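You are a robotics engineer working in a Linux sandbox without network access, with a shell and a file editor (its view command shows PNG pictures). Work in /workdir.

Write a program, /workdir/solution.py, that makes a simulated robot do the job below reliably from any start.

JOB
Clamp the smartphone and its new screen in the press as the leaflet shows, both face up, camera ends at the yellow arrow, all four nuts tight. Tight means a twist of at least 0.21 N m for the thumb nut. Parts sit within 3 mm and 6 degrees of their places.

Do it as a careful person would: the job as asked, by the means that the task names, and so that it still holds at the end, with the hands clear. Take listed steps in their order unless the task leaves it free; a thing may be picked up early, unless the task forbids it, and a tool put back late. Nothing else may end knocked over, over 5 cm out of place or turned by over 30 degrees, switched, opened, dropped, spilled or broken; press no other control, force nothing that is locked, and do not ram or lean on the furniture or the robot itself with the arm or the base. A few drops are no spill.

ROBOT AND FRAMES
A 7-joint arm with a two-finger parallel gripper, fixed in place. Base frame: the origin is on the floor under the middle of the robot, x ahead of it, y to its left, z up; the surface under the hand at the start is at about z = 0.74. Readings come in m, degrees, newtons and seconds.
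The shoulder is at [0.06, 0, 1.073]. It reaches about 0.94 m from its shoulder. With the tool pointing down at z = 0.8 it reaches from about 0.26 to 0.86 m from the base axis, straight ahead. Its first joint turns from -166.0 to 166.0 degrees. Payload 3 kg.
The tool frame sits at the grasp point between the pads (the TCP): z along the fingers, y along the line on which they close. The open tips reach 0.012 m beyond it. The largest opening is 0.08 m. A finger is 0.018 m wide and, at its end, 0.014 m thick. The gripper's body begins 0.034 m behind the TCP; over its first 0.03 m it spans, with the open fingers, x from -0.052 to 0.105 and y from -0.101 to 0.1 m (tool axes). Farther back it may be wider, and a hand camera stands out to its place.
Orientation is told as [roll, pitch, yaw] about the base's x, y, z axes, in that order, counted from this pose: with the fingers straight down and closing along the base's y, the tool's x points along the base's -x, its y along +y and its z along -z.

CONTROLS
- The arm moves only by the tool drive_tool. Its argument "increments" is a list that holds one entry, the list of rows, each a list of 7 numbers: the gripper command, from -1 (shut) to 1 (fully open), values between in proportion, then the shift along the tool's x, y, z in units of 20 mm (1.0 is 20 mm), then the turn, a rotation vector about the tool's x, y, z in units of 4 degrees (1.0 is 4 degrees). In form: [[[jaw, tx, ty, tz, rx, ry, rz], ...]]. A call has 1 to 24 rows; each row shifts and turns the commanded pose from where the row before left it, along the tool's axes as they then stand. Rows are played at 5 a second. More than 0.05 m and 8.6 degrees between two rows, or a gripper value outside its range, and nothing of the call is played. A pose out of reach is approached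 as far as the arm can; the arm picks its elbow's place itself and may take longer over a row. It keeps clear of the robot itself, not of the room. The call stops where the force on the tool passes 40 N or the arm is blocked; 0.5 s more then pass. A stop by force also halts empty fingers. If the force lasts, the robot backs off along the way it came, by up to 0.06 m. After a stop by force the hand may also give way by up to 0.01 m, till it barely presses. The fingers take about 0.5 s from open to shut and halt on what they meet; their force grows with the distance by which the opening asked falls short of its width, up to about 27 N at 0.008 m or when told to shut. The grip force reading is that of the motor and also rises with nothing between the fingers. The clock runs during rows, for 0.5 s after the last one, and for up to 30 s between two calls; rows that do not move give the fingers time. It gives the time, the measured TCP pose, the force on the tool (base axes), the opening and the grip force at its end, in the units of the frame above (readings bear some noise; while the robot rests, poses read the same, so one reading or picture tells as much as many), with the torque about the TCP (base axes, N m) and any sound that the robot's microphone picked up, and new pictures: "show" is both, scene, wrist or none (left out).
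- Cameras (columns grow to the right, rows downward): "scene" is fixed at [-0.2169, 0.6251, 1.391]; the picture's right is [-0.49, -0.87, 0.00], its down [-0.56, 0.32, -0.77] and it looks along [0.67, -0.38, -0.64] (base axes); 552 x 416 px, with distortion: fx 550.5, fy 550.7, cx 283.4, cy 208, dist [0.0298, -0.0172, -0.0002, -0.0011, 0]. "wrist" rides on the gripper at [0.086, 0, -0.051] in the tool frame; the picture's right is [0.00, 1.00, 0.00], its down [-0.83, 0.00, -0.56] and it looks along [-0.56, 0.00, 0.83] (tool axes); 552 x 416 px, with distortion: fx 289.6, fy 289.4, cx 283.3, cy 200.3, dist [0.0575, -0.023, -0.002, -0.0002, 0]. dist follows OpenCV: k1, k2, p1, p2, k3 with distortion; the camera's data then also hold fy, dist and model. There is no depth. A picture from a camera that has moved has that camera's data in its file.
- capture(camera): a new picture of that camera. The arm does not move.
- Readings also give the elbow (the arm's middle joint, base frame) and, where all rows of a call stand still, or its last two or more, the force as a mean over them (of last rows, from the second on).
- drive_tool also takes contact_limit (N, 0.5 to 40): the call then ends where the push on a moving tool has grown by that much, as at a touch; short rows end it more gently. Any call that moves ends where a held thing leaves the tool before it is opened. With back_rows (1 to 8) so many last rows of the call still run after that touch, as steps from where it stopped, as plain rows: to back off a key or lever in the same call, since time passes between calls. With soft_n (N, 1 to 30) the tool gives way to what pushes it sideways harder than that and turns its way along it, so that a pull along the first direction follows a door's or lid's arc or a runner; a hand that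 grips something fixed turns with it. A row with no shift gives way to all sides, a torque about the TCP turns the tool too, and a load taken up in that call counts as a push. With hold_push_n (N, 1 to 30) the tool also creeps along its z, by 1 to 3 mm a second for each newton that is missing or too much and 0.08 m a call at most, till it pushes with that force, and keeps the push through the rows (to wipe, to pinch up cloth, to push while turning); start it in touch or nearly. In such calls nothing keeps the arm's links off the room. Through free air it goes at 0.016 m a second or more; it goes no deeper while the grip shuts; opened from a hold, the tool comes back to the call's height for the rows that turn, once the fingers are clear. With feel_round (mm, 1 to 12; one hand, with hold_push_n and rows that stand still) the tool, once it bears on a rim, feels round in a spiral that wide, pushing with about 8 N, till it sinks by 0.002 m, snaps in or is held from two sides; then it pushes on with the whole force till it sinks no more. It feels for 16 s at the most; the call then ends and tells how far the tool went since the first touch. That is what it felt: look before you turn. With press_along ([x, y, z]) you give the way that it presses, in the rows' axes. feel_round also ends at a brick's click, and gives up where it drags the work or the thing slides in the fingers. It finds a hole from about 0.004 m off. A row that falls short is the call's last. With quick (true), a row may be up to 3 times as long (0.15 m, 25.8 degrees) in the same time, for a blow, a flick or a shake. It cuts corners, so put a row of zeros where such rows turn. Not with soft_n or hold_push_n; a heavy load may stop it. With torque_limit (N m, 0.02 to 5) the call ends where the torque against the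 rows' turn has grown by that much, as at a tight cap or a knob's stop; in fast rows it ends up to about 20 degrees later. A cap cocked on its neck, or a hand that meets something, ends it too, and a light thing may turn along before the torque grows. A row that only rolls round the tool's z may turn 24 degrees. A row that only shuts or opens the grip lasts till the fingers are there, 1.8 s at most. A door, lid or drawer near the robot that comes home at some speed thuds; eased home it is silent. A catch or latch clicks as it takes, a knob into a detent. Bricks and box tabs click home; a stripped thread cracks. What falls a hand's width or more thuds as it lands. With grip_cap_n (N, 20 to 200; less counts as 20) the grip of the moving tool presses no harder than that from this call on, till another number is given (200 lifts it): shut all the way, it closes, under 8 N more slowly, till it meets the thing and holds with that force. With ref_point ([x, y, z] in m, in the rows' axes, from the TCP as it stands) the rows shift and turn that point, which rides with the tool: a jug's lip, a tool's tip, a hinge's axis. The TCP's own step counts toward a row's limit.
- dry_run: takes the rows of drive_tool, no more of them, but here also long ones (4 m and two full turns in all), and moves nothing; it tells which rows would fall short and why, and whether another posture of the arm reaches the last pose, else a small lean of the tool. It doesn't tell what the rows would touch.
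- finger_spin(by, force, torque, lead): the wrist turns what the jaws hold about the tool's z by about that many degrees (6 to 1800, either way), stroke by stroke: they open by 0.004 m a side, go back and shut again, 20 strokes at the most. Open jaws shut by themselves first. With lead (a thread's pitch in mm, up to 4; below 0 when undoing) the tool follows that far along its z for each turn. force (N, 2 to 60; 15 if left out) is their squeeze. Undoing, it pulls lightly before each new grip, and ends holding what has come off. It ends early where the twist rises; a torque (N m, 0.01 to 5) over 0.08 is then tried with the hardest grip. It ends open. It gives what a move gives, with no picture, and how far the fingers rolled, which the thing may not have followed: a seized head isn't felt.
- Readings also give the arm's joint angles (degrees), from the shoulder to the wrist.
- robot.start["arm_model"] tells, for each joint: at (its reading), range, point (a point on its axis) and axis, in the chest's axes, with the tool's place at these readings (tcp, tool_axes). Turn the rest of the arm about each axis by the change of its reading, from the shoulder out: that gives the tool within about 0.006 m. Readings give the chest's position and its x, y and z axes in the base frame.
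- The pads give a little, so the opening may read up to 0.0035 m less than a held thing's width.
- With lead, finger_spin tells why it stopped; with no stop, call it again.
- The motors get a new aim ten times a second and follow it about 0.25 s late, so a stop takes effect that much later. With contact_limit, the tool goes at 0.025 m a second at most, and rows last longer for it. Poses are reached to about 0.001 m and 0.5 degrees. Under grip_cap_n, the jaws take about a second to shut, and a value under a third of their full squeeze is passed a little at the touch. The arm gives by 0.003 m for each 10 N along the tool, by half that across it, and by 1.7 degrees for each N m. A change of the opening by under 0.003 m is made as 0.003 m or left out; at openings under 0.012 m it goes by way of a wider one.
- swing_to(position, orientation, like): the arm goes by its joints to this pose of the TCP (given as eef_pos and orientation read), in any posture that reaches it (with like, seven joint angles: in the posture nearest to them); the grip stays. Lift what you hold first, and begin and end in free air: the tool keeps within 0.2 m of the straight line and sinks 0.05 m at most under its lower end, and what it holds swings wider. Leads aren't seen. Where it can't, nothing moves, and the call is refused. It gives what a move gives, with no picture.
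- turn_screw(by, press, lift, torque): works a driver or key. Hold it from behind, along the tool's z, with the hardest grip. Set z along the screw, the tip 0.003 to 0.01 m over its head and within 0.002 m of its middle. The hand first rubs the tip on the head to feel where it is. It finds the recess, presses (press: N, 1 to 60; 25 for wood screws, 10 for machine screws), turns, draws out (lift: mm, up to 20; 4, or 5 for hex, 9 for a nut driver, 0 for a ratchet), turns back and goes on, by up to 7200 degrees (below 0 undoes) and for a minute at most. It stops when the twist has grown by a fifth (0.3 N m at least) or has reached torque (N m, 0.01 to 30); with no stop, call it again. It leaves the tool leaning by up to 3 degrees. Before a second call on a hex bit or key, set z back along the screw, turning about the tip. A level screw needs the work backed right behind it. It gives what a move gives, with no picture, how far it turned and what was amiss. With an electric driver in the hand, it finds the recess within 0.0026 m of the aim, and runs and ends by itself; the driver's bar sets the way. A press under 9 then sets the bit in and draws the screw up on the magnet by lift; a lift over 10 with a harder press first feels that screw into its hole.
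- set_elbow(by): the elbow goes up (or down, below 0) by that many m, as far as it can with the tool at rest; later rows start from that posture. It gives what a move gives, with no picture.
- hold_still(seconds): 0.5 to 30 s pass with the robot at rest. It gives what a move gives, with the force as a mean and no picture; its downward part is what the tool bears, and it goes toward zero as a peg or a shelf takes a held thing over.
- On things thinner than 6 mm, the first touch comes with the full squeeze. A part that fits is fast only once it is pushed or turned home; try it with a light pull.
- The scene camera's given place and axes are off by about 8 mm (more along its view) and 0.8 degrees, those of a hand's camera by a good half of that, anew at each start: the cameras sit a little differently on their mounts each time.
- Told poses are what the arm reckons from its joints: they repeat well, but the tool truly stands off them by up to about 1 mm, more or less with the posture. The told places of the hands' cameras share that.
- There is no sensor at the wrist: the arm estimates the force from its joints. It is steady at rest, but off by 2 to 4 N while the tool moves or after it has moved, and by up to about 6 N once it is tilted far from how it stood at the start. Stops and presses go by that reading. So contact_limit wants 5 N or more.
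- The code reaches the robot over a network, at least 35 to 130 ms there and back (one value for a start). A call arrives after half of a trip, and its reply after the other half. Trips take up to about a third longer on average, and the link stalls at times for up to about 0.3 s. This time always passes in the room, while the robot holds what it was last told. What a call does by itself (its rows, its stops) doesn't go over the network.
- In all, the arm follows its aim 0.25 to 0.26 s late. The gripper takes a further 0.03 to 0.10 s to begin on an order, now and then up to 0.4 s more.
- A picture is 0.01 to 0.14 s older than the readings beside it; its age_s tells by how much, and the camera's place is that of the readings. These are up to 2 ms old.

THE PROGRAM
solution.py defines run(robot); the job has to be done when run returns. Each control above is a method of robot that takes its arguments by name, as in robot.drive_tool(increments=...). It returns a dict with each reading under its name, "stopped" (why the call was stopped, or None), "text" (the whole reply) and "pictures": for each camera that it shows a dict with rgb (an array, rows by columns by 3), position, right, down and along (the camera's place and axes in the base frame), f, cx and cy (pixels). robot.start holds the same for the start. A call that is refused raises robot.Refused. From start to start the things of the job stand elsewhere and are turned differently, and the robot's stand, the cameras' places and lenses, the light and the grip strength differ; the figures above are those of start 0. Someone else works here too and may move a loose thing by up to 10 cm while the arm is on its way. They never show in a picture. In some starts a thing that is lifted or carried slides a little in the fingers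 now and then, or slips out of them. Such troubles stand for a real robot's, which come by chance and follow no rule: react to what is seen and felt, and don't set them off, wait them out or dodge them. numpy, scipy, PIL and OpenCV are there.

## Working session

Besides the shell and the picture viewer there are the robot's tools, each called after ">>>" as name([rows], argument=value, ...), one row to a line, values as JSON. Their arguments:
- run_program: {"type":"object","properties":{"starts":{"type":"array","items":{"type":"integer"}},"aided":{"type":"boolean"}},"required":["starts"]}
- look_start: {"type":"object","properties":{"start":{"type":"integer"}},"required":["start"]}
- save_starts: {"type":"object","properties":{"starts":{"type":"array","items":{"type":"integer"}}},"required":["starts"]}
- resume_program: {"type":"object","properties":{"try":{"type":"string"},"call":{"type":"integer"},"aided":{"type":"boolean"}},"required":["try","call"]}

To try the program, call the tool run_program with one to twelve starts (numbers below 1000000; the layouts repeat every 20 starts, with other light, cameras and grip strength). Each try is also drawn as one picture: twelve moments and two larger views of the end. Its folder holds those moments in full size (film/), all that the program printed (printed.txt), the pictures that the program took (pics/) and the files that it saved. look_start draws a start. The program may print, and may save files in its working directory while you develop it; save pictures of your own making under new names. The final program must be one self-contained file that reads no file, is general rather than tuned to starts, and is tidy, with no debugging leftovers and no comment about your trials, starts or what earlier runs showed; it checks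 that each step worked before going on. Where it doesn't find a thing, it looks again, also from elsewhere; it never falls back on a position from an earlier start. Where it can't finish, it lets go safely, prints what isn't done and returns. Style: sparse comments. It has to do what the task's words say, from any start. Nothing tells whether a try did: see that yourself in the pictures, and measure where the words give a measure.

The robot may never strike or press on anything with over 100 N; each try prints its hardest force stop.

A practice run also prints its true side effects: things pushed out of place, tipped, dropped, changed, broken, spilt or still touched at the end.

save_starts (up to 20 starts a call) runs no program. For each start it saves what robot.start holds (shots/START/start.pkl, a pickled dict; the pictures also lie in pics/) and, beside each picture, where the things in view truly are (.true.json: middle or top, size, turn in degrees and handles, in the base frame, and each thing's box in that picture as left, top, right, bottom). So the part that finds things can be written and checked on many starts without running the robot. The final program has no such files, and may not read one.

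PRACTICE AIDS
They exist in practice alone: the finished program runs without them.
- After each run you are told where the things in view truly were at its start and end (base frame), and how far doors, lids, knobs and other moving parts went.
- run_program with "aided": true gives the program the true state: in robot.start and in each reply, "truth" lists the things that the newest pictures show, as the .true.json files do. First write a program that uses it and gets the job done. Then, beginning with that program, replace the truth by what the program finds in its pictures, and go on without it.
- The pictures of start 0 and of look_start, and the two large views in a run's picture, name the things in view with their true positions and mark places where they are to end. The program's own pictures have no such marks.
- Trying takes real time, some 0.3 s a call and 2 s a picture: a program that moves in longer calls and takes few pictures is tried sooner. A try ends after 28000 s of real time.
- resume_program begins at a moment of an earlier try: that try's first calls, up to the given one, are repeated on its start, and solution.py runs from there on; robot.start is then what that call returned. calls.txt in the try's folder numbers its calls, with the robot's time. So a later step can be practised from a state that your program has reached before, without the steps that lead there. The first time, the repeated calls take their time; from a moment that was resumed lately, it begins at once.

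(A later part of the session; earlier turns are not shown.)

```bash
cd /workdir && sed -n 1,520p src/g_job.py
```

```text
# ---------------------------------------------------------------- keeping track of the bench

class Trouble(Exception):
    """A step didn't go as it should."""


class Bench:
    """Finds the press and the loose parts, and takes the hand around among them."""

    def __init__(self, robot, seats):
        self.robot, self.arm, self.seats = robot, Arm(robot), seats
        self.press = self.planner = None
        self.headroom, self.released = 0.009, np.eye(4)
        self.loose, self.bumps, self.ghosts, self.rests = [], [], [], []

    def travel(self, goal, load=None):
        arm = self.arm
        if norm(arm.aim[:3, 3] - arm.pose[:3, 3]) > 0.0035:
            arm.aim = arm.pose.copy()
        if load is None:
            arm.lift_elbow()
        legs = self.planner.way(goal, load, self.headroom) if self.planner else [goal]
        if not arm.go(*legs, step=0.038 if load is None else 0.025):
            self.headroom += 0.015 * ("force" in (arm.stopped or ""))
            raise Trouble(f"the arm stopped on its way ({arm.stopped or 'out of reach'})")

    def look_from(self, target, yaw, slant, distance):
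        """A picture of target, from the free viewpoint in reach that is nearest to the wanted one."""
        arm = self.arm
        changes = sorted(product((0, 25, -25, 50, -50, 90, -90, 180), (0, 10, 20, 30, -10, -20), (0, 0.04, 0.08)),
                         key=lambda c: abs(c[0]) / 40 + abs(c[1]) / 10 + c[2] / 0.03)
        for turn, lean, farther in changes:
            T = arm.viewpoint(target, yaw + turn, slant + lean, distance + farther)
            if arm.spare_reach(T) > 0.015 and (not self.planner or self.planner.roomy(T)):
                try:
                    self.travel(T)
                except Trouble as trouble:
                    log("view", trouble)  # DEV
                    pass
                break
        return arm.look()

    def look_over(self, x, y, turn, slant, distance, z=-PLATE):
        return self.look_from(apply(self.press, [x, y, z]), yaw_of(self.press) + turn, slant, distance)

    def find_press(self):
        scene = View(self.robot.start["pictures"]["scene"])
        centre = scene.on_level(scene.centre, BENCH_HEIGHT + PLATE)
        outwards = self.arm.bearing(pose(centre))
        for aside, turn, distance in ((0, 0, 0.5), (0.15, 20, 0.42), (-0.15, -20, 0.42), (0, 40, 0.36)):
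            target = centre + aside * heading(outwards + 90)
            view = self.look_from(target, outwards + turn, 0, distance)
            fits = [Fit(PRESS, T, [view], sigmas(5, 6, 0.5, 3)) for T in search(PRESS, view, pose(target), (0.3, 0.3))]
            for fit in distinct(fits, 0.05):
                if self.gauge_press(fit):
                    return
        raise Trouble("the press wasn't found")

    def gauge_press(self, first):
        """Looks at the press from all round, which also gives the camera's true seat and its colour cast."""
        fits, self.press, self.arm.mount = [first], first.pose, np.eye(4)
        for turn, slant, distance in ((90, 5, 0.32), (20, 30, 0.2), (90, 45, 0.2), (180, 45, 0.24), (180, 10, 0.22)):
            view = self.look_over(0, 0, turn, slant, distance, 0.02)
            fit = Fit(PRESS, self.press, [view], sigmas(4, 5, 0.6, 1), reach=9)
            log("cal", fit)  # DEV
            if fit.good:
                fits.append(fit)
                self.arm.mount, self.press = calibrate(fits, self.press)
        if len(fits) > 3:
            grey = np.median(np.vstack([f.views[0].colours(apply(f.pose, PRESS.patches["grey"])) for f in fits]), 0)
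            self.arm.tint = grey / grey[1] / PLATE_COLOUR
        return len(fits) > 3

    def fitted(self):
        return [Part(s.kind, self.press @ s.pose) for s in self.seats if s.done]

    def others(self, part=None):
        return [p for p in self.loose + self.fitted() if p is not part]

    def set_apart(self, part=None):
        """From now on, plans treat everything but this part as in the way."""
        self.planner.terrain.update(self.others(part), self.bumps)

    def blockers(self, point, parts):
        near = [p for p in parts if norm(p.pose[:2, 3] - point[:2]) < p.shape.radius + 0.1]
        return solids(PRESS, self.press) + [b for p in near for b in solids(p.shape, p.pose, -0.5 * MM)]

    def plausible(self, fit):
        shape, local = fit.shape, inv(self.press) @ fit.pose
        x, y, z = middle(shape, local)
        within = -0.52 < x < 0.38 and -0.3 < y < 0.18 and z < 0.075
        if not (within and fit.good and fit.support > 0.65 and fit.shown > 0.6 and tilt_of(fit.pose) < 45):
            return False
        corners = apply(local, np.c_[shape.outline, 0 * shape.outline[:, 0]])
        if (corners[:, 2] + PLATE * (np.abs(corners[:, :2]) > [0.108, 0.062]).any(1)).min() < -0.009 - 0.008 * (shape.radius < 0.02):
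            return False
        taken = self.fitted() + self.ghosts * int(fit.support < 0.85)
        if any(KINDS[shape].startswith(p.name) and norm(middle(p.shape, p.pose) - middle(shape, fit.pose)) < 0.015 for p in taken):
            return False
        view = fit.views[0]
        rgb = view.colours(apply(fit.pose, shape.rim * (1 + 0.014 / norm(shape.rim))[:, None]))
        return self.in_press(fit.pose) or (painted("wood", rgb) | painted("blue", rgb)).mean() > 0.3

    def in_press(self, T):
        return (np.abs(apply(inv(self.press), T[:3, 3])[:2]) < [0.135, 0.09]).all()

    def detect(self, kind, view, height, half):
        shape = SHAPES[kind]
        level = self.press @ pose([0, 0, height + shape.face])
        level[:3, 3] = view.on_level(view.centre, level[2, 3])
        blockers = solids(PRESS, self.press)
        fits = [best_fit(shape, T, view, blockers, sigmas(4, 4, 3, 4), 4) for T in search(shape, view, level, half, most=8)]
        return [fit for fit in fits if self.plausible(fit)]

    def confirmed(self, fit, views):
        """The fit with a second view that agrees with it, if there is one."""
        first, point = fit.views[0], middle(fit.shape, fit.pose)
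        blockers = self.blockers(point, self.fitted())
        others = [v for v in views if norm(v.eye - first.eye) > 0.06 and v.shows(point, blockers, 25)]
        fits = [Fit(fit.shape, fit.pose, [first, v], sigmas(4, 8, 4, 3), blockers) for v in others]
        return max((f for f in fits if self.plausible(f)), key=lambda f: f.support, default=None)

    def survey(self, name=None, effort=0):
        """Finds all loose parts anew. The named one may lie anywhere and anyhow; effort adds more looks for it."""
        turn = 90 + (0, 25, -25)[effort]
        wide = [self.look_over(x, 0, 90, 0, 0.5) for x in (-0.05, -0.18)]
        views = [self.look_over(x, y, turn, 0, 0.36) for x, y in ((-0.3, -0.05), (-0.06, -0.12), (0.2, -0.05))]
        wanted = Counter(seat.kind for seat in self.seats if not seat.done)
        found = {kind: [fit for view in views for fit in self.detect(kind, view, RESTS.get(kind, 0) - PLATE, (0.3, 0.25))]
                 for kind in wanted}
        if name:
            looks = [(view, (0,), (0.3, 0.25)) for view in views]
            looks.append((self.look_over(0, 0, turn, 10 + 10 * effort, 0.26), np.arange(0, 0.07, 0.015), (0.15, 0.12)))
            for x, y in ((0.22, 0.03), (0.2, -0.15), (0, -0.15), (-0.25, -0.15), (-0.25, 0.03)) if effort else ():
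                looks.append((self.look_over(x, y, turn, 15, 0.25), (0, 0.015), (0.2, 0.16)))
            for kind in (k for k in SHAPES if k.startswith(name)):
                if kind != name and sum(fit.support > 0.8 and fit.shape is SHAPES[name]
                                        for fit in distinct(found[name], 0.014)) >= wanted[name]:
                    break
                fits = [fit for view, heights, half in looks for height in heights
                        for fit in self.detect(kind, view, height - PLATE, half)]
                if kind != name:
                    fits = filter(None, (self.confirmed(fit, wide + [look[0] for look in looks]) for fit in distinct(fits, 0.005)))
                found[name] += fits
        self.loose = []
        for kind, fits in found.items():
            fits = distinct(fits, 0.014)
            for fit in fits: log("found", KINDS[fit.shape], fit)  # DEV
            self.loose += [Part(KINDS[f.shape], levelled(f.pose) if tilt_of(f.pose) < 6 else f.pose) for f in fits[:wanted[kind]]]
        for part in self.loose:
            # A fallen part most likely still points as it did in the fingers, which tells where its top is.
            if part.kind in RIGHTING and part.pose[:3, 1] @ self.released[:3, 1] < 0:
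                part.pose = part.pose @ pose(yaw=180)
        self.planner = Planner(self.arm, Terrain(self.press, wide + views, self.others()), self.press, self.rests)
        return sum(part.name == name for part in self.loose) == wanted[name]

    def spot(self, part, view):
        """The part in a close picture, near where it is thought to lie."""
        shape, blockers = part.shape, self.blockers(part.pose[:3, 3], self.others(part))
        level = part.pose @ pose([0, 0, shape.face])
        guesses = [part.pose] + search(shape, view, level, (0.012, 0.012), blockers, 2)
        fits = [best_fit(shape, T, view, blockers, sigmas(6, 4, 2, 3), 9) for T in guesses]
        return max((fit for fit in fits if fit.good and fit.shown > 0.4), key=lambda f: f.support, default=None)

    def pinpoint(self, part, tool=None):
        """Measures a part from two places: on the way to a grip (a tool pose in its frame), or else from over it."""
        shape, T, views = part.shape, part.pose, []
        blockers = self.blockers(T[:3, 3], self.others(part))
        self.set_apart()
        for back, slant in ((0.1, 10), (0.04, 40)):
            near = None if tool is None else backed(pose(T[:3, 3], rot=part.pose[:3, :3]) @ tool, back)
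            if near is not None and self.planner.free(near):
                self.travel(near)
                views.append(self.arm.look())
            else:
                views.append(self.look_from(middle(shape, T), yaw_of(self.press) + 90, slant, 0.2))
            fit = self.spot(part, views[0]) if len(views) == 1 else Fit(shape, T, views, sigmas(4, 4, 3, 2), blockers, 9)
            log("look", fit)  # DEV
            if not (fit and fit.good):
                self.ghosts.append(part)
                raise Trouble(f"the {part.kind} isn't where it was")
            T = fit.pose if shape.period else fit.pose @ pose(yaw=yaw_of(part.pose) - yaw_of(fit.pose))
        self.set_apart(part)
        if tilt_of(T) < (1.5 if shape.period else 4):
            above = T[2, 3] - self.planner.terrain.under(apply(T, shape.rim)).max()
            T = raised(levelled(T), -above * (abs(above) < 0.002))
        part.pose = T


# ---------------------------------------------------------------- doing the job

class Job(Bench):
    def __init__(self, robot):
        super().__init__(robot, leaflet_steps())
        self.load = self.held = None
        self.width = 0.0

    def choose(self, seat):
        """The loose part to take next, and its grip if it has one. What lies in the press has to go first."""
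        options = []
        for part in [p for p in self.loose if p.name == seat.kind]:
            self.set_apart(part)
            options.append((part, self.planner.plan(part, seat)))
        if not options:
            raise Trouble(f"no {seat.kind} was found")
        return min(options, key=lambda o: (not self.in_press(o[0].pose), o[1].cost if o[1] else np.inf))

    def shove(self, part, seat):
        """Slides a part that can't be gripped where it lies: a sheet by its edge, others under the fingertips."""
        arm, poses = self.arm, self.planner.shove(part, seat)
        if poses is None:
            return self.make_room(part, seat)
        log("shove", apply(inv(self.press), poses[[0, -1], :3, 3]).ravel() * 1e3, tilt_of(poses[0]))  # DEV
        pressing = part.kind not in SHEETS
        arm.set_jaw(SPREAD * bool(part.shape.period))
        self.set_apart()
        self.travel(raised(poses[0], 0.025))
        arm.settle(arm.aim, 0.5 * MM)
        arm.feel_to(raised(arm.aim, -0.025 - 2 * MM * pressing), 0.005)
        if arm.pose[2, 3] < poses[0, 2, 3] + 0.003:
            path = np.vstack([poses[[0, 0]], *(arm.between(a, b, [0.25, 0.5, 0.75, 1]) for a, b in zip(poses, poses[1:]))])
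            path[:, :3, 3] += arm.aim[:3, 3] - poses[0, :3, 3]
            options = dict(hold_push_n=6, press_along=(-poses[0, 2, :3]).tolist()) if pressing else dict(contact_limit=10)
            arm.play(path, **options)
            arm.adopt(arm.reply)
            moved = raised(arm.pose, poses[0, 2, 3] - arm.pose[2, 3]) @ inv(poses[0])
            part.pose = moved @ part.pose
        arm.go(raised(arm.aim, 0.04))

    def make_room(self, part, seat):
        """Sets aside the neighbour that keeps the fingers from a part."""
        for other in sorted(self.loose, key=lambda p: norm(apply(p.pose, p.shape.rim) - part.pose[:3, 3]).min())[:4]:
            self.planner.terrain.update([p for p in self.others(part) if p is not other], self.bumps)
            if other is not part and (self.planner.plan(part, seat) or self.planner.shove(part, seat) is not None):
                self.pinpoint(other)
                grip = self.planner.relay(other, next(s for s in self.seats if s.kind == other.name))
                log("room", other.kind, bool(grip))  # DEV
                if grip:
                    self.pick(other, grip)
                    return self.set_down(other, grip.target)
        self.ghosts.append(part)
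        raise Trouble(f"the {part.name} lies where the hand can't get at it")

    def pick(self, part, grip):
        arm, goal, self.width = self.arm, part.pose @ grip.pose, grip.width
        arm.set_jaw(grip.opening)
        near = backed(goal, 0.03)
        if norm(offset(near, arm.aim)[3:]) > 0.05 or norm(near[:3, 3] - arm.aim[:3, 3]) > 0.02:
            self.set_apart()
            self.travel(near)
            self.set_apart(part)
        arm.go(backed(goal, 0.02))
        arm.settle(backed(goal, 0.02), 0.5 * MM)
        # A thin edge needs the fingertips down on the support, and jaws that don't snap over it if it slips.
        thin = grip.bite < 3.5 * MM
        arm.feel_to(raised(arm.aim @ pose([0, 0, 0.02]), -0.003 * thin))
        log("down", arm.stopped and arm.stopped[:40], offset(arm.pose, goal) * 1e3)  # DEV
        if arm.pose[2, 3] - goal[2, 3] > max(2 * MM, grip.bite / 2):
            tips = finger_points(grip.opening)
            self.bumps.append(apply(arm.pose, tips[tips[:, 2] > TIPS - MM]))
            arm.go(near)
            raise Trouble(f"the fingers met something beside the {part.kind}")
        if thin and arm.stopped:
            arm.go(raised(arm.aim, -0.7 * MM))
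        arm.squeeze(grip.width - (0.0045 if thin else 0.012))
        log("shut", arm.opening, arm.reply["grasp_force"], offset(arm.pose, goal) * 1e3)  # DEV
        if not arm.holds(grip.width):
            arm.open_to(grip.opening)
            arm.go(near)
            raise Trouble(f"the {part.kind} wasn't gripped")
        self.load, self.held = part, inv(arm.pose) @ part.pose
        self.gauge_held(part, arm.look())
        if part.kind in SHEETS and not self.in_press(part.pose) and tilt_of(part.pose) < 1:
            self.rests.append(part.pose)

    def gauge_held(self, part, view):
        """Measures how the part sits in the fingers; gives False if the picture doesn't tell."""
        arm, shape = self.arm, part.shape
        if not arm.holds(self.width):
            raise Trouble(f"the {part.kind} slipped out")
        fit = Fit(shape, arm.pose @ self.held, [view], sigmas(2, 0.7, 1.5, 2), reach=9)
        log("held", fit, arm.opening, offset(inv(arm.pose) @ fit.pose, self.held) * 1e3)  # DEV
        if fit.support < 0.72:
            slides = [pose([x, 0, z], rot=spin([0, pitch, 0])) @ self.held for x, z, pitch in
                      product(np.arange(-2, 3) * 0.005, np.arange(0, shape.height, 0.004), (-0.15, 0, 0.15))]
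            other = max((Fit(shape, arm.pose @ T, [view], sigmas(4, 3, 8, 5), reach=9) for T in slides),
                        key=lambda f: f.support * np.sqrt(f.shown))
            log("slid", other, offset(inv(arm.pose) @ other.pose, self.held) * 1e3)  # DEV
            fit = other if other.support > fit.support + 0.05 else fit
        if fit.support > 0.5:
            self.held = inv(arm.pose) @ fit.pose
        return fit.support > 0.5

    def carry(self, part, T):
        """Takes the held part to T, with room under it for sliding down to the fingertips."""
        sag = max(0, part.shape.face - (inv(self.held) @ [0, 0, TIPS, 1])[2])
        self.travel(T @ inv(self.held), apply(self.held, part.shape.rim - sag * UP))

    def place(self, part, seat, target):
        """Lowers the held part into its seat and lets go; gives how far over the seat that was."""
        arm, width, target = self.arm, self.width, inv(self.press) @ target
        for _ in range(3):
            before = self.held
            self.carry(part, raised(self.press @ target, seat.depth + 0.015))
            view = arm.look()
            if not self.gauge_held(part, view) and part.shape.period:
                raise Trouble(f"the {part.kind} isn't seen in the fingers")
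            if norm(offset(self.held, before)[3:]) < 0.05:
                break
        blockers = [b for p in [Part(part.kind, arm.pose @ self.held)] + self.fitted() for b in solids(p.shape, p.pose, MM)]
        press = Fit(PRESS, self.press, [view], sigmas(0.7, 0.5, 0.1, 0.2), blockers)
        log("press", press, offset(press.pose, self.press) * 1e3)  # DEV
        goal = press.pose @ target @ inv(self.held)
        if not self.planner.can_place(raised(goal, 0.003), width):
            raise Trouble(f"the {part.kind} sits badly in the fingers")
        arm.go(raised(goal, seat.depth + 0.003))
        arm.settle(raised(goal, seat.depth + 0.003))
        dip = -apply(inv(self.held), finger_points(width))[:, 2].min()
        bottom = goal[2, 3] + (dip + 0.7 * MM if dip > -0.5 * MM else -0.002)
        arm.feel_to(raised(arm.aim, bottom - arm.pose[2, 3]), 0.004)
        gap = arm.pose[2, 3] - goal[2, 3]
        log("set", gap, offset(arm.pose, goal) * 1e3, bool(arm.stopped))  # DEV
        if arm.holds(width) and part.kind not in SHEETS and gap > seat.slack + max(dip, 0) + 0.002:
            arm.adopt(self.robot.drive_tool(increments=[[[arm.jaw, 0, 0, 0, 0, 0, 0]] * 5], hold_push_n=10, feel_round=3,
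                                            press_along=(-arm.pose[2, :3]).tolist()))
            log("felt", arm.stopped, offset(arm.pose, goal) * 1e3)  # DEV
            arm.feel_to(raised(arm.aim, bottom - arm.pose[2, 3]), 0.004)
            gap = arm.pose[2, 3] - goal[2, 3]
            log("set again", gap, arm.opening)  # DEV
            if gap > seat.depth - 0.004:
                arm.go(raised(arm.aim, 0.012))
                raise Trouble(f"the {part.kind} doesn't go on")
        self.let_go(seat.depth + 0.06)
        return gap

    def let_go(self, rise):
        self.arm.open_to(self.width + 0.008)
        self.released, self.load = self.arm.pose @ self.held, None
        self.arm.go(raised(self.arm.aim, rise))

    def set_down(self, part, T):
        self.carry(part, raised(T, 0.015))
        self.gauge_held(part, self.arm.look())
        self.arm.feel_to(raised(T @ inv(self.held), -MM), 0.004)
        self.let_go(0.05)
        self.survey(part.name)

    def put_back(self, part):
        """Sets a part that is still in the fingers down where it was taken."""
        if self.arm.holds(self.width):
            try:
                self.carry(part, raised(part.pose, 0.015))
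                self.arm.feel_to(raised(self.arm.aim, -0.02), 0.004)
            except Trouble:
                pass
        self.let_go(0.04)

    def is_seated(self, seat, looks):
        T = self.press @ seat.pose
        guess = raised(T, 0.75 * seat.slack)
        blockers = self.blockers(T[:3, 3], [])
        for turn in looks:
            view = self.arm.look() if turn is None else self.look_over(*seat.pose[:2, 3], turn, 15, 0.17, seat.pose[2, 3])
            fit = Fit(seat.shape, guess, [view], sigmas(2, 2, 2, 2), blockers)
            error = offset(fit.pose, T)
            log("seated", fit, error * 1e3)  # DEV
            if (fit.support > 0.5 and fit.paint > 0.6 and norm(error[:2]) < 2.5 * MM and error[2] < seat.slack + 2.5 * MM
                    and np.degrees(norm(error[3:])) < (2 if seat.shape.period else 5)):
                return True
        return False

    def advance(self, part, grip, seat):
        """One move with a part. Gives how far over its seat it was let go, or None if it isn't there yet."""
        if norm(offset(part.pose, self.press @ seat.pose)[:3]) < 0.006 + seat.slack and self.is_seated(seat, (90,)):
            return 0.75 * seat.slack
        self.arm.set_jaw(max(HOLDS[part.kind].width + 0.012, 0.04))
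        self.pinpoint(part, grip and grip.pose)
        grip = self.planner.plan(part, seat)
        log("==", part.kind, grip and np.r_[grip.cost, grip.opening * 1e3, grip.bite * 1e3, tilt_of(grip.pose), grip.pose[:3, 3] * 1e3, apply(inv(self.press), grip.target[:3, 3]) * 1e3].round(1))  # DEV
        if not grip:
            return self.shove(part, seat)
        self.pick(part, grip)
        if norm(offset(grip.target, self.press @ seat.pose)[:3]) > MM:
            return self.set_down(part, grip.target)
        gap = self.place(part, seat, grip.target)
        self.set_apart(part)
        if not self.is_seated(seat, (None, 90, 180)):
            raise Trouble(f"the {seat.kind} isn't in its place")
        return gap

    def install(self, seat):
        reason = "too many moves"
        for _ in range(12):
            part = None
            try:
                part, grip = self.choose(seat)
                gap = self.advance(part, grip, seat)
                if gap is not None:
                    seat.done = True
                    self.loose.remove(part)
                    self.set_apart()
                    return gap
            except (Trouble, self.robot.Refused) as trouble:
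                log("TROUBLE", trouble)  # DEV
                reason = trouble
                if self.load:
                    self.put_back(self.load)
                if not any(self.survey(seat.kind, effort) for effort in range(3)) and not part:
                    break
        raise Trouble(reason)

    # ------------------------------------------------------------ the nuts

    def reach_nut(self, seat, gap=0.0):
        """Puts the open fingers round a nut, the wrist wound back for a long stroke."""
        arm = self.arm
        point = apply(self.press @ seat.pose, [0, 0, gap + 1.5 * MM + TIPS])
        T = tool_pose(point, arm.bearing(pose(point)) + 160)
        arm.set_jaw(HOLDS["nut"].width + 0.012)
        self.set_apart()
        arm.go(raised(arm.aim, max(0, T[2, 3] + 0.03 - arm.aim[2, 3])))
        self.travel(raised(T, 0.03))
        if arm.feel_to(T) > 0.004:
            raise Trouble("the fingers don't get round a nut")
        arm.settle(T, 0.5 * MM)

    def spin_nut(self, seat, degrees, gap=0.0):
        """Spins a nut on; gives False if it got hard to turn."""
        arm = self.arm
        self.reach_nut(seat, gap)
        while degrees > 30:
            arm.adopt(self.robot.finger_spin(by=min(degrees, 900), lead=THREAD / MM))
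            log("spin", degrees, arm.reply["fingers rolled"], arm.stopped)  # DEV
            if arm.stopped:
                return False
            degrees -= max(arm.reply["fingers rolled"], 100)
        return True

    def pull_up(self, seat, idle):
        """Turns a nut slowly with the hardest grip and gives the twists read; idle collects those with open fingers."""
        arm = self.arm

        def twists(count):
            for _ in range(count):
                arm.play([arm.aim @ pose(yaw=2.5), arm.aim @ pose(yaw=5)])
                yield arm.reply["torque"][2]

        self.reach_nut(seat)
        idle.extend(twists(5))
        arm.open_to(0)
        if abs(arm.opening - HOLDS["nut"].width) > 0.004:
            raise Trouble("a nut isn't on its stud")
        readings = list(twists(14))
        arm.open_to(HOLDS["nut"].width + 0.012)
        return readings

    def tighten(self):
        """Brings the nuts down evenly, then pulls them up crosswise until two rounds find them all tight."""
        nuts = slack = [seat for seat in self.seats if seat.kind == "nut"]
        for _ in range(3):
            slack = [seat for seat in slack if self.spin_nut(seat, 260)]
        peaks = []
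        for _ in range(10):
            idle = []
            twists = np.array([self.pull_up(seat, idle) for seat in nuts]) - np.mean(idle)
            slack = [seat for seat, twist in zip(nuts, twists.mean(1)) if twist < SNUG]
            # The fingers slip over a flat of a tight nut every sixth step: the twist that it holds is at the peaks.
            peak = twists[:, 2:].reshape(4, -1, 6).mean(1).max(1)
            log("pull", np.mean(idle), twists.mean(1) * 100, peak * 100)  # DEV
            peaks = [] if slack else peaks + [peak]
            if len(peaks) > 1 and np.mean(peaks, 0).min() > TIGHT:
                return np.mean(peaks, 0)
            for seat in slack:
                self.spin_nut(seat, 150)
        raise Trouble(f"the nuts only take {np.round(peak, 2)} N m")

    def run(self):
        try:
            self.find_press()
            self.survey()
            for seat in self.seats:
                gap = self.install(seat)
                if seat.kind == "nut":
                    # Stopping short of the washer keeps the bar level while the other nuts aren't on.
                    self.spin_nut(seat, (gap - 0.8 * MM) / THREAD * 360, gap)
            twists = self.tighten()
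            print(f"Done: the press is assembled, and the nuts take {np.round(twists, 2)} N m.")
        except (Trouble, self.robot.Refused) as trouble:
            missing = [seat.kind for seat in self.seats if not seat.done]
            print(f"Not done: {', '.join(missing + ['tightening the nuts'])}. Reason: {trouble}.")
        self.arm.open_to(max(self.arm.opening, 0.04))
        self.arm.go(raised(self.arm.aim, max(0, BENCH_HEIGHT + 0.25 - self.arm.aim[2, 3])))


def run(robot):
    Job(robot).run()
```

```bash
cd /workdir && cat src/a_geom.py src/b_models.py
```

```text
"""Assembles the screen press: fences, red pad, phone, screen, green pad, block, bars, washers, nuts."""
from collections import Counter, namedtuple
from heapq import heappop, heappush
from itertools import product

import cv2
import numpy as np
from scipy.ndimage import median_filter
from scipy.optimize import least_squares
from scipy.spatial.transform import Rotation

MM = 1e-3
UP = np.array([0.0, 0.0, 1.0])


# ---------------------------------------------------------------- poses (4 x 4, metres)

def pose(xyz=(0, 0, 0), yaw=0.0, rot=None):
    T = np.eye(4)
    T[:3, :3] = Rotation.from_euler("z", yaw, degrees=True).as_matrix() if rot is None else rot
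    T[:3, 3] = xyz
    return T


def spin(rotvec):
    return Rotation.from_rotvec(rotvec).as_matrix()


def inv(T):
    return pose(-T[:3, :3].T @ T[:3, 3], rot=T[:3, :3].T)


def apply(T, points):
    return np.asarray(points, float) @ T[:3, :3].T + T[:3, 3]


def shifted(T, by):
    return pose(T[:3, 3] + by, rot=T[:3, :3])


def raised(T, by):
    T = T.copy()
    T[..., 2, 3] += by
    return T


def backed(T, by):
    """T drawn back along its own z."""
    return T @ pose([0, 0, -by])


def nudged(T, step):
    """T shifted by step[:3] and turned about its own origin by step[3:], both in base axes."""
    return pose(T[:3, 3] + step[:3], rot=spin(step[3:]) @ T[:3, :3])


def offset(T, ref):
    """The step that nudges ref onto T."""
    return np.r_[T[:3, 3] - ref[:3, 3], Rotation.from_matrix(T[:3, :3] @ ref[:3, :3].T).as_rotvec()]


def yaw_of(T):
    return np.degrees(np.arctan2(T[..., 1, 0] - T[..., 0, 1], T[..., 0, 0] + T[..., 1, 1]))


def tilt_of(T):
    return np.degrees(np.arccos(min(1.0, abs(T[2, 2]))))


def levelled(T):
    return pose(T[:3, 3], yaw_of(T))


def heading(angle):
    return np.array([np.cos(np.radians(angle)), np.sin(np.radians(angle)), 0 * angle]).T


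def wrap(angle, period=360.0):
    return (angle + period / 2) % period - period / 2


def norm(v):
    return np.linalg.norm(v, axis=-1)


def strides(poses):
    """The distances and the angles (degrees) from each pose to the next."""
    cosines = ((poses[1:, :3, :3] * poses[:-1, :3, :3]).sum((1, 2)) - 1) / 2
    return np.array([norm(np.diff(poses[:, :3, 3], axis=0)), np.degrees(np.arccos(np.clip(cosines, -1, 1)))])


def sigmas(xy, z, tilt, yaw):
    """Spread of a pose, from mm and degrees."""
    return np.r_[np.array([xy, xy, z]) * MM, np.radians([tilt, tilt, yaw])]


DOWN = pose(rot=np.diag([-1.0, 1.0, -1.0]))


def tool_pose(xyz, yaw, pitch=0.0, roll=0.0):
    """One pose of the tool, or many if the angles are arrays."""
    angles = np.stack(np.broadcast_arrays(pitch, roll, yaw), -1)
    T = np.tile(np.eye(4), angles.shape[:-1] + (1, 1))
    T[..., :3, :3], T[..., :3, 3] = Rotation.from_euler("yxz", angles, degrees=True).as_matrix(), xyz
    return T @ DOWN


def tool_yaw(T):
    return yaw_of(T @ DOWN)


def read_pose(reading):
    rot = Rotation.from_euler("xyz", reading["orientation"], degrees=True).as_matrix()
    return pose(reading["eef_pos"], rot=rot) @ DOWN


# ---------------------------------------------------------------- shapes of the parts (mm, origin in the underside)

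def circle(x, y, r, n=16):
    a = np.arange(n) * 2 * np.pi / n
    r = r / np.cos(np.pi / n)
    return np.c_[x + r * np.cos(a), y + r * np.sin(a)]


def rect(x0, x1, y0, y1, r=0.0):
    if not r:
        return np.array([[x0, y0], [x1, y0], [x1, y1], [x0, y1]], float)
    corners = [(x1 - r, y1 - r), (x0 + r, y1 - r), (x0 + r, y0 + r), (x1 - r, y0 + r)]
    return np.array([(x + r * np.cos(a), y + r * np.sin(a)) for k, (x, y) in enumerate(corners)
                     for a in np.radians(90 * k + np.linspace(0, 90, 5))])


class Shape:
    """Points along a part's edges, the boxes that it fills and patches of its top with their paint."""

    def __init__(self, height, outline, period):
        self.height, self.outline, self.period = height * MM, outline * MM, period
        self.face = self.height
        self.radius = norm(self.outline).max()
        rim = np.vstack([a + (b - a) * t for a, b in zip(self.outline, np.roll(self.outline, 1, 0))
                         for t in np.arange(0, 1, 0.006 / norm(b - a))])
        self.rim = np.c_[rim, np.zeros(len(rim))]
        self.edges = np.zeros((0, 15))
        self.outlines = 0
        self.boxes, self.patches = [], {}

    def edge(self, polygon, z, step=3.0, bright=0, kind="top"):
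        """An anticlockwise outline; bright is +1 or -1 where its inside is known to be lighter or darker."""
        for a, b in zip(polygon, np.roll(polygon, -1, 0)):
            length = norm(b - a)
            along = np.r_[(b - a) / length, 0]
            out = np.cross(along, UP)
            n = max(1, round(length / step))
            face = out if kind == "foot" else UP
            side = 4 * self.outlines + round(np.arctan2(out[1], out[0]) / (np.pi / 2) + 0.01) % 4
            for t in (np.arange(n) + 0.5) / n:
                row = np.r_[np.r_[a + t * (b - a), z] * MM, along, out, face, bright, kind == "top", side]
                self.edges = np.vstack([self.edges, row])
        self.outlines += 1
        return self

    def alike(self, poses):
        """The poses with all their turns that look the same."""
        return [T @ pose(yaw=turn) for T in poses for turn in range(0, 360, self.period or 30)]

    def box(self, x0, x1, y0, y1, z0, z1):
        self.boxes.append(np.array([[x0, y0, z0], [x1, y1, z1]]) * MM)
        return self

    def patch(self, paint, *rects):
        points = [(x, y, self.face / MM) for x0, x1, y0, y1 in rects
                  for x in np.linspace(x0, x1, 5) for y in np.linspace(y0, y1, 4)]
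        self.patches[paint] = np.array(points) * MM
        return self


STUDS = [(-38, -50), (38, 50), (-38, 50), (38, -50)]
STUD_TOP, PIN_TOP, PLATE, THREAD = 56 * MM, 12 * MM, 16 * MM, 1.25 * MM
BENCH_HEIGHT = 0.74
PLATE_COLOUR = np.array([0.96, 1, 1.03])
SNUG, TIGHT = 0.09, 0.21


def press_shape():
    plate = rect(-111.7, 111.7, -65.7, 65.7)
    s = Shape(0, plate, 360).edge(plate, -0.55, 6).box(-112, 112, -66, 66, -16, -0.5)
    s.edge(np.array([[-103.2, 0], [-90.8, -12.6], [-90.8, 12.6]]), 0.7, 2, 1)
    for x, y in STUDS:
        i, j = np.sign([x, y])
        s.edge(circle(106 * i, 60 * j, 3.3, 10), 1.2, 9, 1)
        s.edge(circle(x, y, 3.5, 10), 55.9, 9).box(x - 4.3, x + 4.3, y - 4.3, y + 4.3, 0, 55.7)
        s.edge(circle(72 * i, 22 * j, 1.1, 6), 12.3, 9, 1)
        s.box(72 * i - 3, 72 * i + 3, 22 * j - 3, 22 * j + 3, 0, 11.5)
    return s.patch("grey", (88, 104, -45, 45), (-104, -88, 22, 48), (-104, -88, -48, -22)).patch("gold", (-96, -93, -3, 3))


def fence_shape():
    top = np.array([[-10, -38.1], [21.3, -38.1], [21.3, -32.1], [7, -32.1],
                    [7, 32.1], [21.3, 32.1], [21.3, 38.1], [-10, 38.1]])
    s = Shape(20, top, 360).edge(top, 20, 2.6)
    s.edges = s.edges[np.abs(s.edges[:, 0] - 7 * MM) > 0.1 * MM]
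    s.edge(rect(-10, 21.3, -38.1, 38.1), 0.3, 5, kind="foot")
    s.edges = s.edges[(s.edges[:, 0] < 21 * MM) | (s.edges[:, 2] > 10 * MM)]
    s.box(-10, 8.5, -38, 38, 0, 20).box(8, 21.3, 30.5, 38, 0, 20).box(8, 21.3, -38, -30.5, 0, 20)
    for y in (-22, 22):
        s.edge(circle(0, y, 3.1, 12), 20, 9, -1)
    return s.patch("pale", (-6, 2, -14, 14), (-6, 2, 29, 34), (-6, 2, -34, -29))


def fallen_fence_shape(ears_up):
    outline, ears = rect(-10, 10, -38.1, 38.1), [rect(-10, 10, y, y + 6) for y in (-38.1, 32.1)]
    s = Shape(31.3, outline, 180).box(-10, 10, -38, -32, 0, 31.3).box(-10, 10, 32, 38, 0, 31.3)
    if ears_up:
        s.face = 17 * MM
        s.edge(outline, 17, 2.6).edge(outline, 0.3, 5, kind="foot").box(-10, 10, -38, 38, 0, 17)
    else:
        s.edge(outline, 31.3, 2.6).box(-10, 10, -38, 38, 14.3, 31.3).edge(rect(-10, 10, -30, 30), 14.5, 5, kind="foot")
    for ear in ears:
        s.edge(ear, 31.3, 2.6) if ears_up else s.edge(ear, 0.3, 3, kind="foot")
    return s.patch("pale", (-6, 6, -22, 22))


def fallen_bar_shape():
    top = rect(-5, 5, -61.9, 61.9)
    s = Shape(22, top, 180).edge(top, 21.9).edge(top, 0.5, 6, kind="foot").box(-5, 5, -62, 62, 0, 22)
    return s.patch("blue", (-2, 2, -55, 55))


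def bar_shape():
    top = rect(-10.9, 10.9, -61.9, 61.9)
    s = Shape(10, top, 180).edge(top, 10).edge(top, 0.5, 6, kind="foot").box(-11, 11, -62, 62, 0, 10)
    for y in (-50, 50):
        s.edge(circle(0, y, 4.75, 12), 10, 9, -1)
    return s.patch("blue", (-6, 6, -40, 40))


def sheet_shape(height, corner=6.0, period=180):
    top = rect(-62.2, 62.2, -29.7, 29.7, corner)
    s = Shape(height, top, period).edge(top, height, 4).box(-60, 60, -27.5, 27.5, 0, height)
    return s.edge(top, 0.3, 8, kind="foot") if height > 3 else s


def phone_shape():
    s = sheet_shape(7, 8.2, 360).edge(rect(-23.9, 48.2, -25.7, 9.4), 6.7, 4, -1)
    s.edge(rect(-53.6, 50.1, 10.9, 24.7), 6.7, 5).edge(circle(-52.9, -15.1, 4.45, 12), 6.7, 9, -1)
    return s.patch("green", (0, 45, 14, 21)).patch("grey", (-18, 42, -22, -18), (-18, 42, 3, 6))


def screen_shape():
    s = sheet_shape(2, 8.2, 360).edge(rect(-49.8, 49.8, -26.3, 26.3), 2, 4, -1)
    s.edge(circle(-55.2, -15, 2.25, 12), 2, 9, -1).edge(rect(-56.1, -54.3, -6.3, 6.3), 2, 1.5, -1)
    return s.patch("pale", (53, 59, -18, 18), (-59, -53, 11, 21))


def ring_shape(height, outer, inner, paint):
    s = Shape(height, circle(0, 0, outer), 0).edge(circle(0, 0, outer, 32), height, 9)
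    s.edge(circle(0, 0, inner, 16), height, 9, -1)
    s.box(-0.9 * outer, 0.9 * outer, -0.45 * outer, 0.45 * outer, 0, height)
    s.box(-0.45 * outer, 0.45 * outer, -0.9 * outer, 0.9 * outer, 0, height)
    s.box(-0.7 * outer, 0.7 * outer, -0.7 * outer, 0.7 * outer, 0, height)
    if height > 3:
        s.edge(circle(0, 0, outer, 20), 0.3, 9, kind="foot")
    s.patches[paint] = np.c_[circle(0, 0, (outer + inner) / 2), np.full(16, height)] * MM
    return s


FACE = (-55, 55, -22, 22)
PRESS = press_shape()
SHAPES = {
    "fence": fence_shape(),
    "red pad": sheet_shape(4).patch("red", FACE),
    "phone": phone_shape(),
    "screen": screen_shape(),
    "green pad": sheet_shape(4).patch("green", FACE),
    "block": sheet_shape(8).patch("even", FACE),
    "bar": bar_shape(),
    "washer": ring_shape(2, 9.15, 4.25, "pale"),
    "nut": ring_shape(14, 14.1, 4.05, "gold"),
    "fence on its ears": fallen_fence_shape(False),
    "fence on its back": fallen_fence_shape(True),
    "bar on its edge": fallen_bar_shape(),
}
KINDS = {shape: kind for kind, shape in SHAPES.items()}


def painted(paint, rgb):
    r, g, b = np.moveaxis(rgb + 4, -1, 0)
    most, least = rgb.max(-1) + 4, rgb.min(-1) + 4
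    if paint == "even":
        return (least > 0.68 * most) & (most > 65) & (np.abs(np.log(most / np.median(most))) < 0.45)
    return {
        "red": (r > 1.5 * g) & (r > 1.5 * b),
        "green": (g > 1.15 * r) & (g > 1.1 * b),
        "blue": (b > 1.25 * r) & (b > 1.1 * g),
        "gold": (r > 1.9 * b) & (g > 1.6 * b) & (r > 0.95 * g) | (g > 235) & (b < 0.8 * g),
        "pale": (least > 0.62 * most) & (most > 65),
        "grey": least > 0.62 * most,
        "wood": (r > 1.02 * g) & (r < 1.5 * g) & (r > 1.33 * b) & (r < 2.6 * b),
    }[paint]
```

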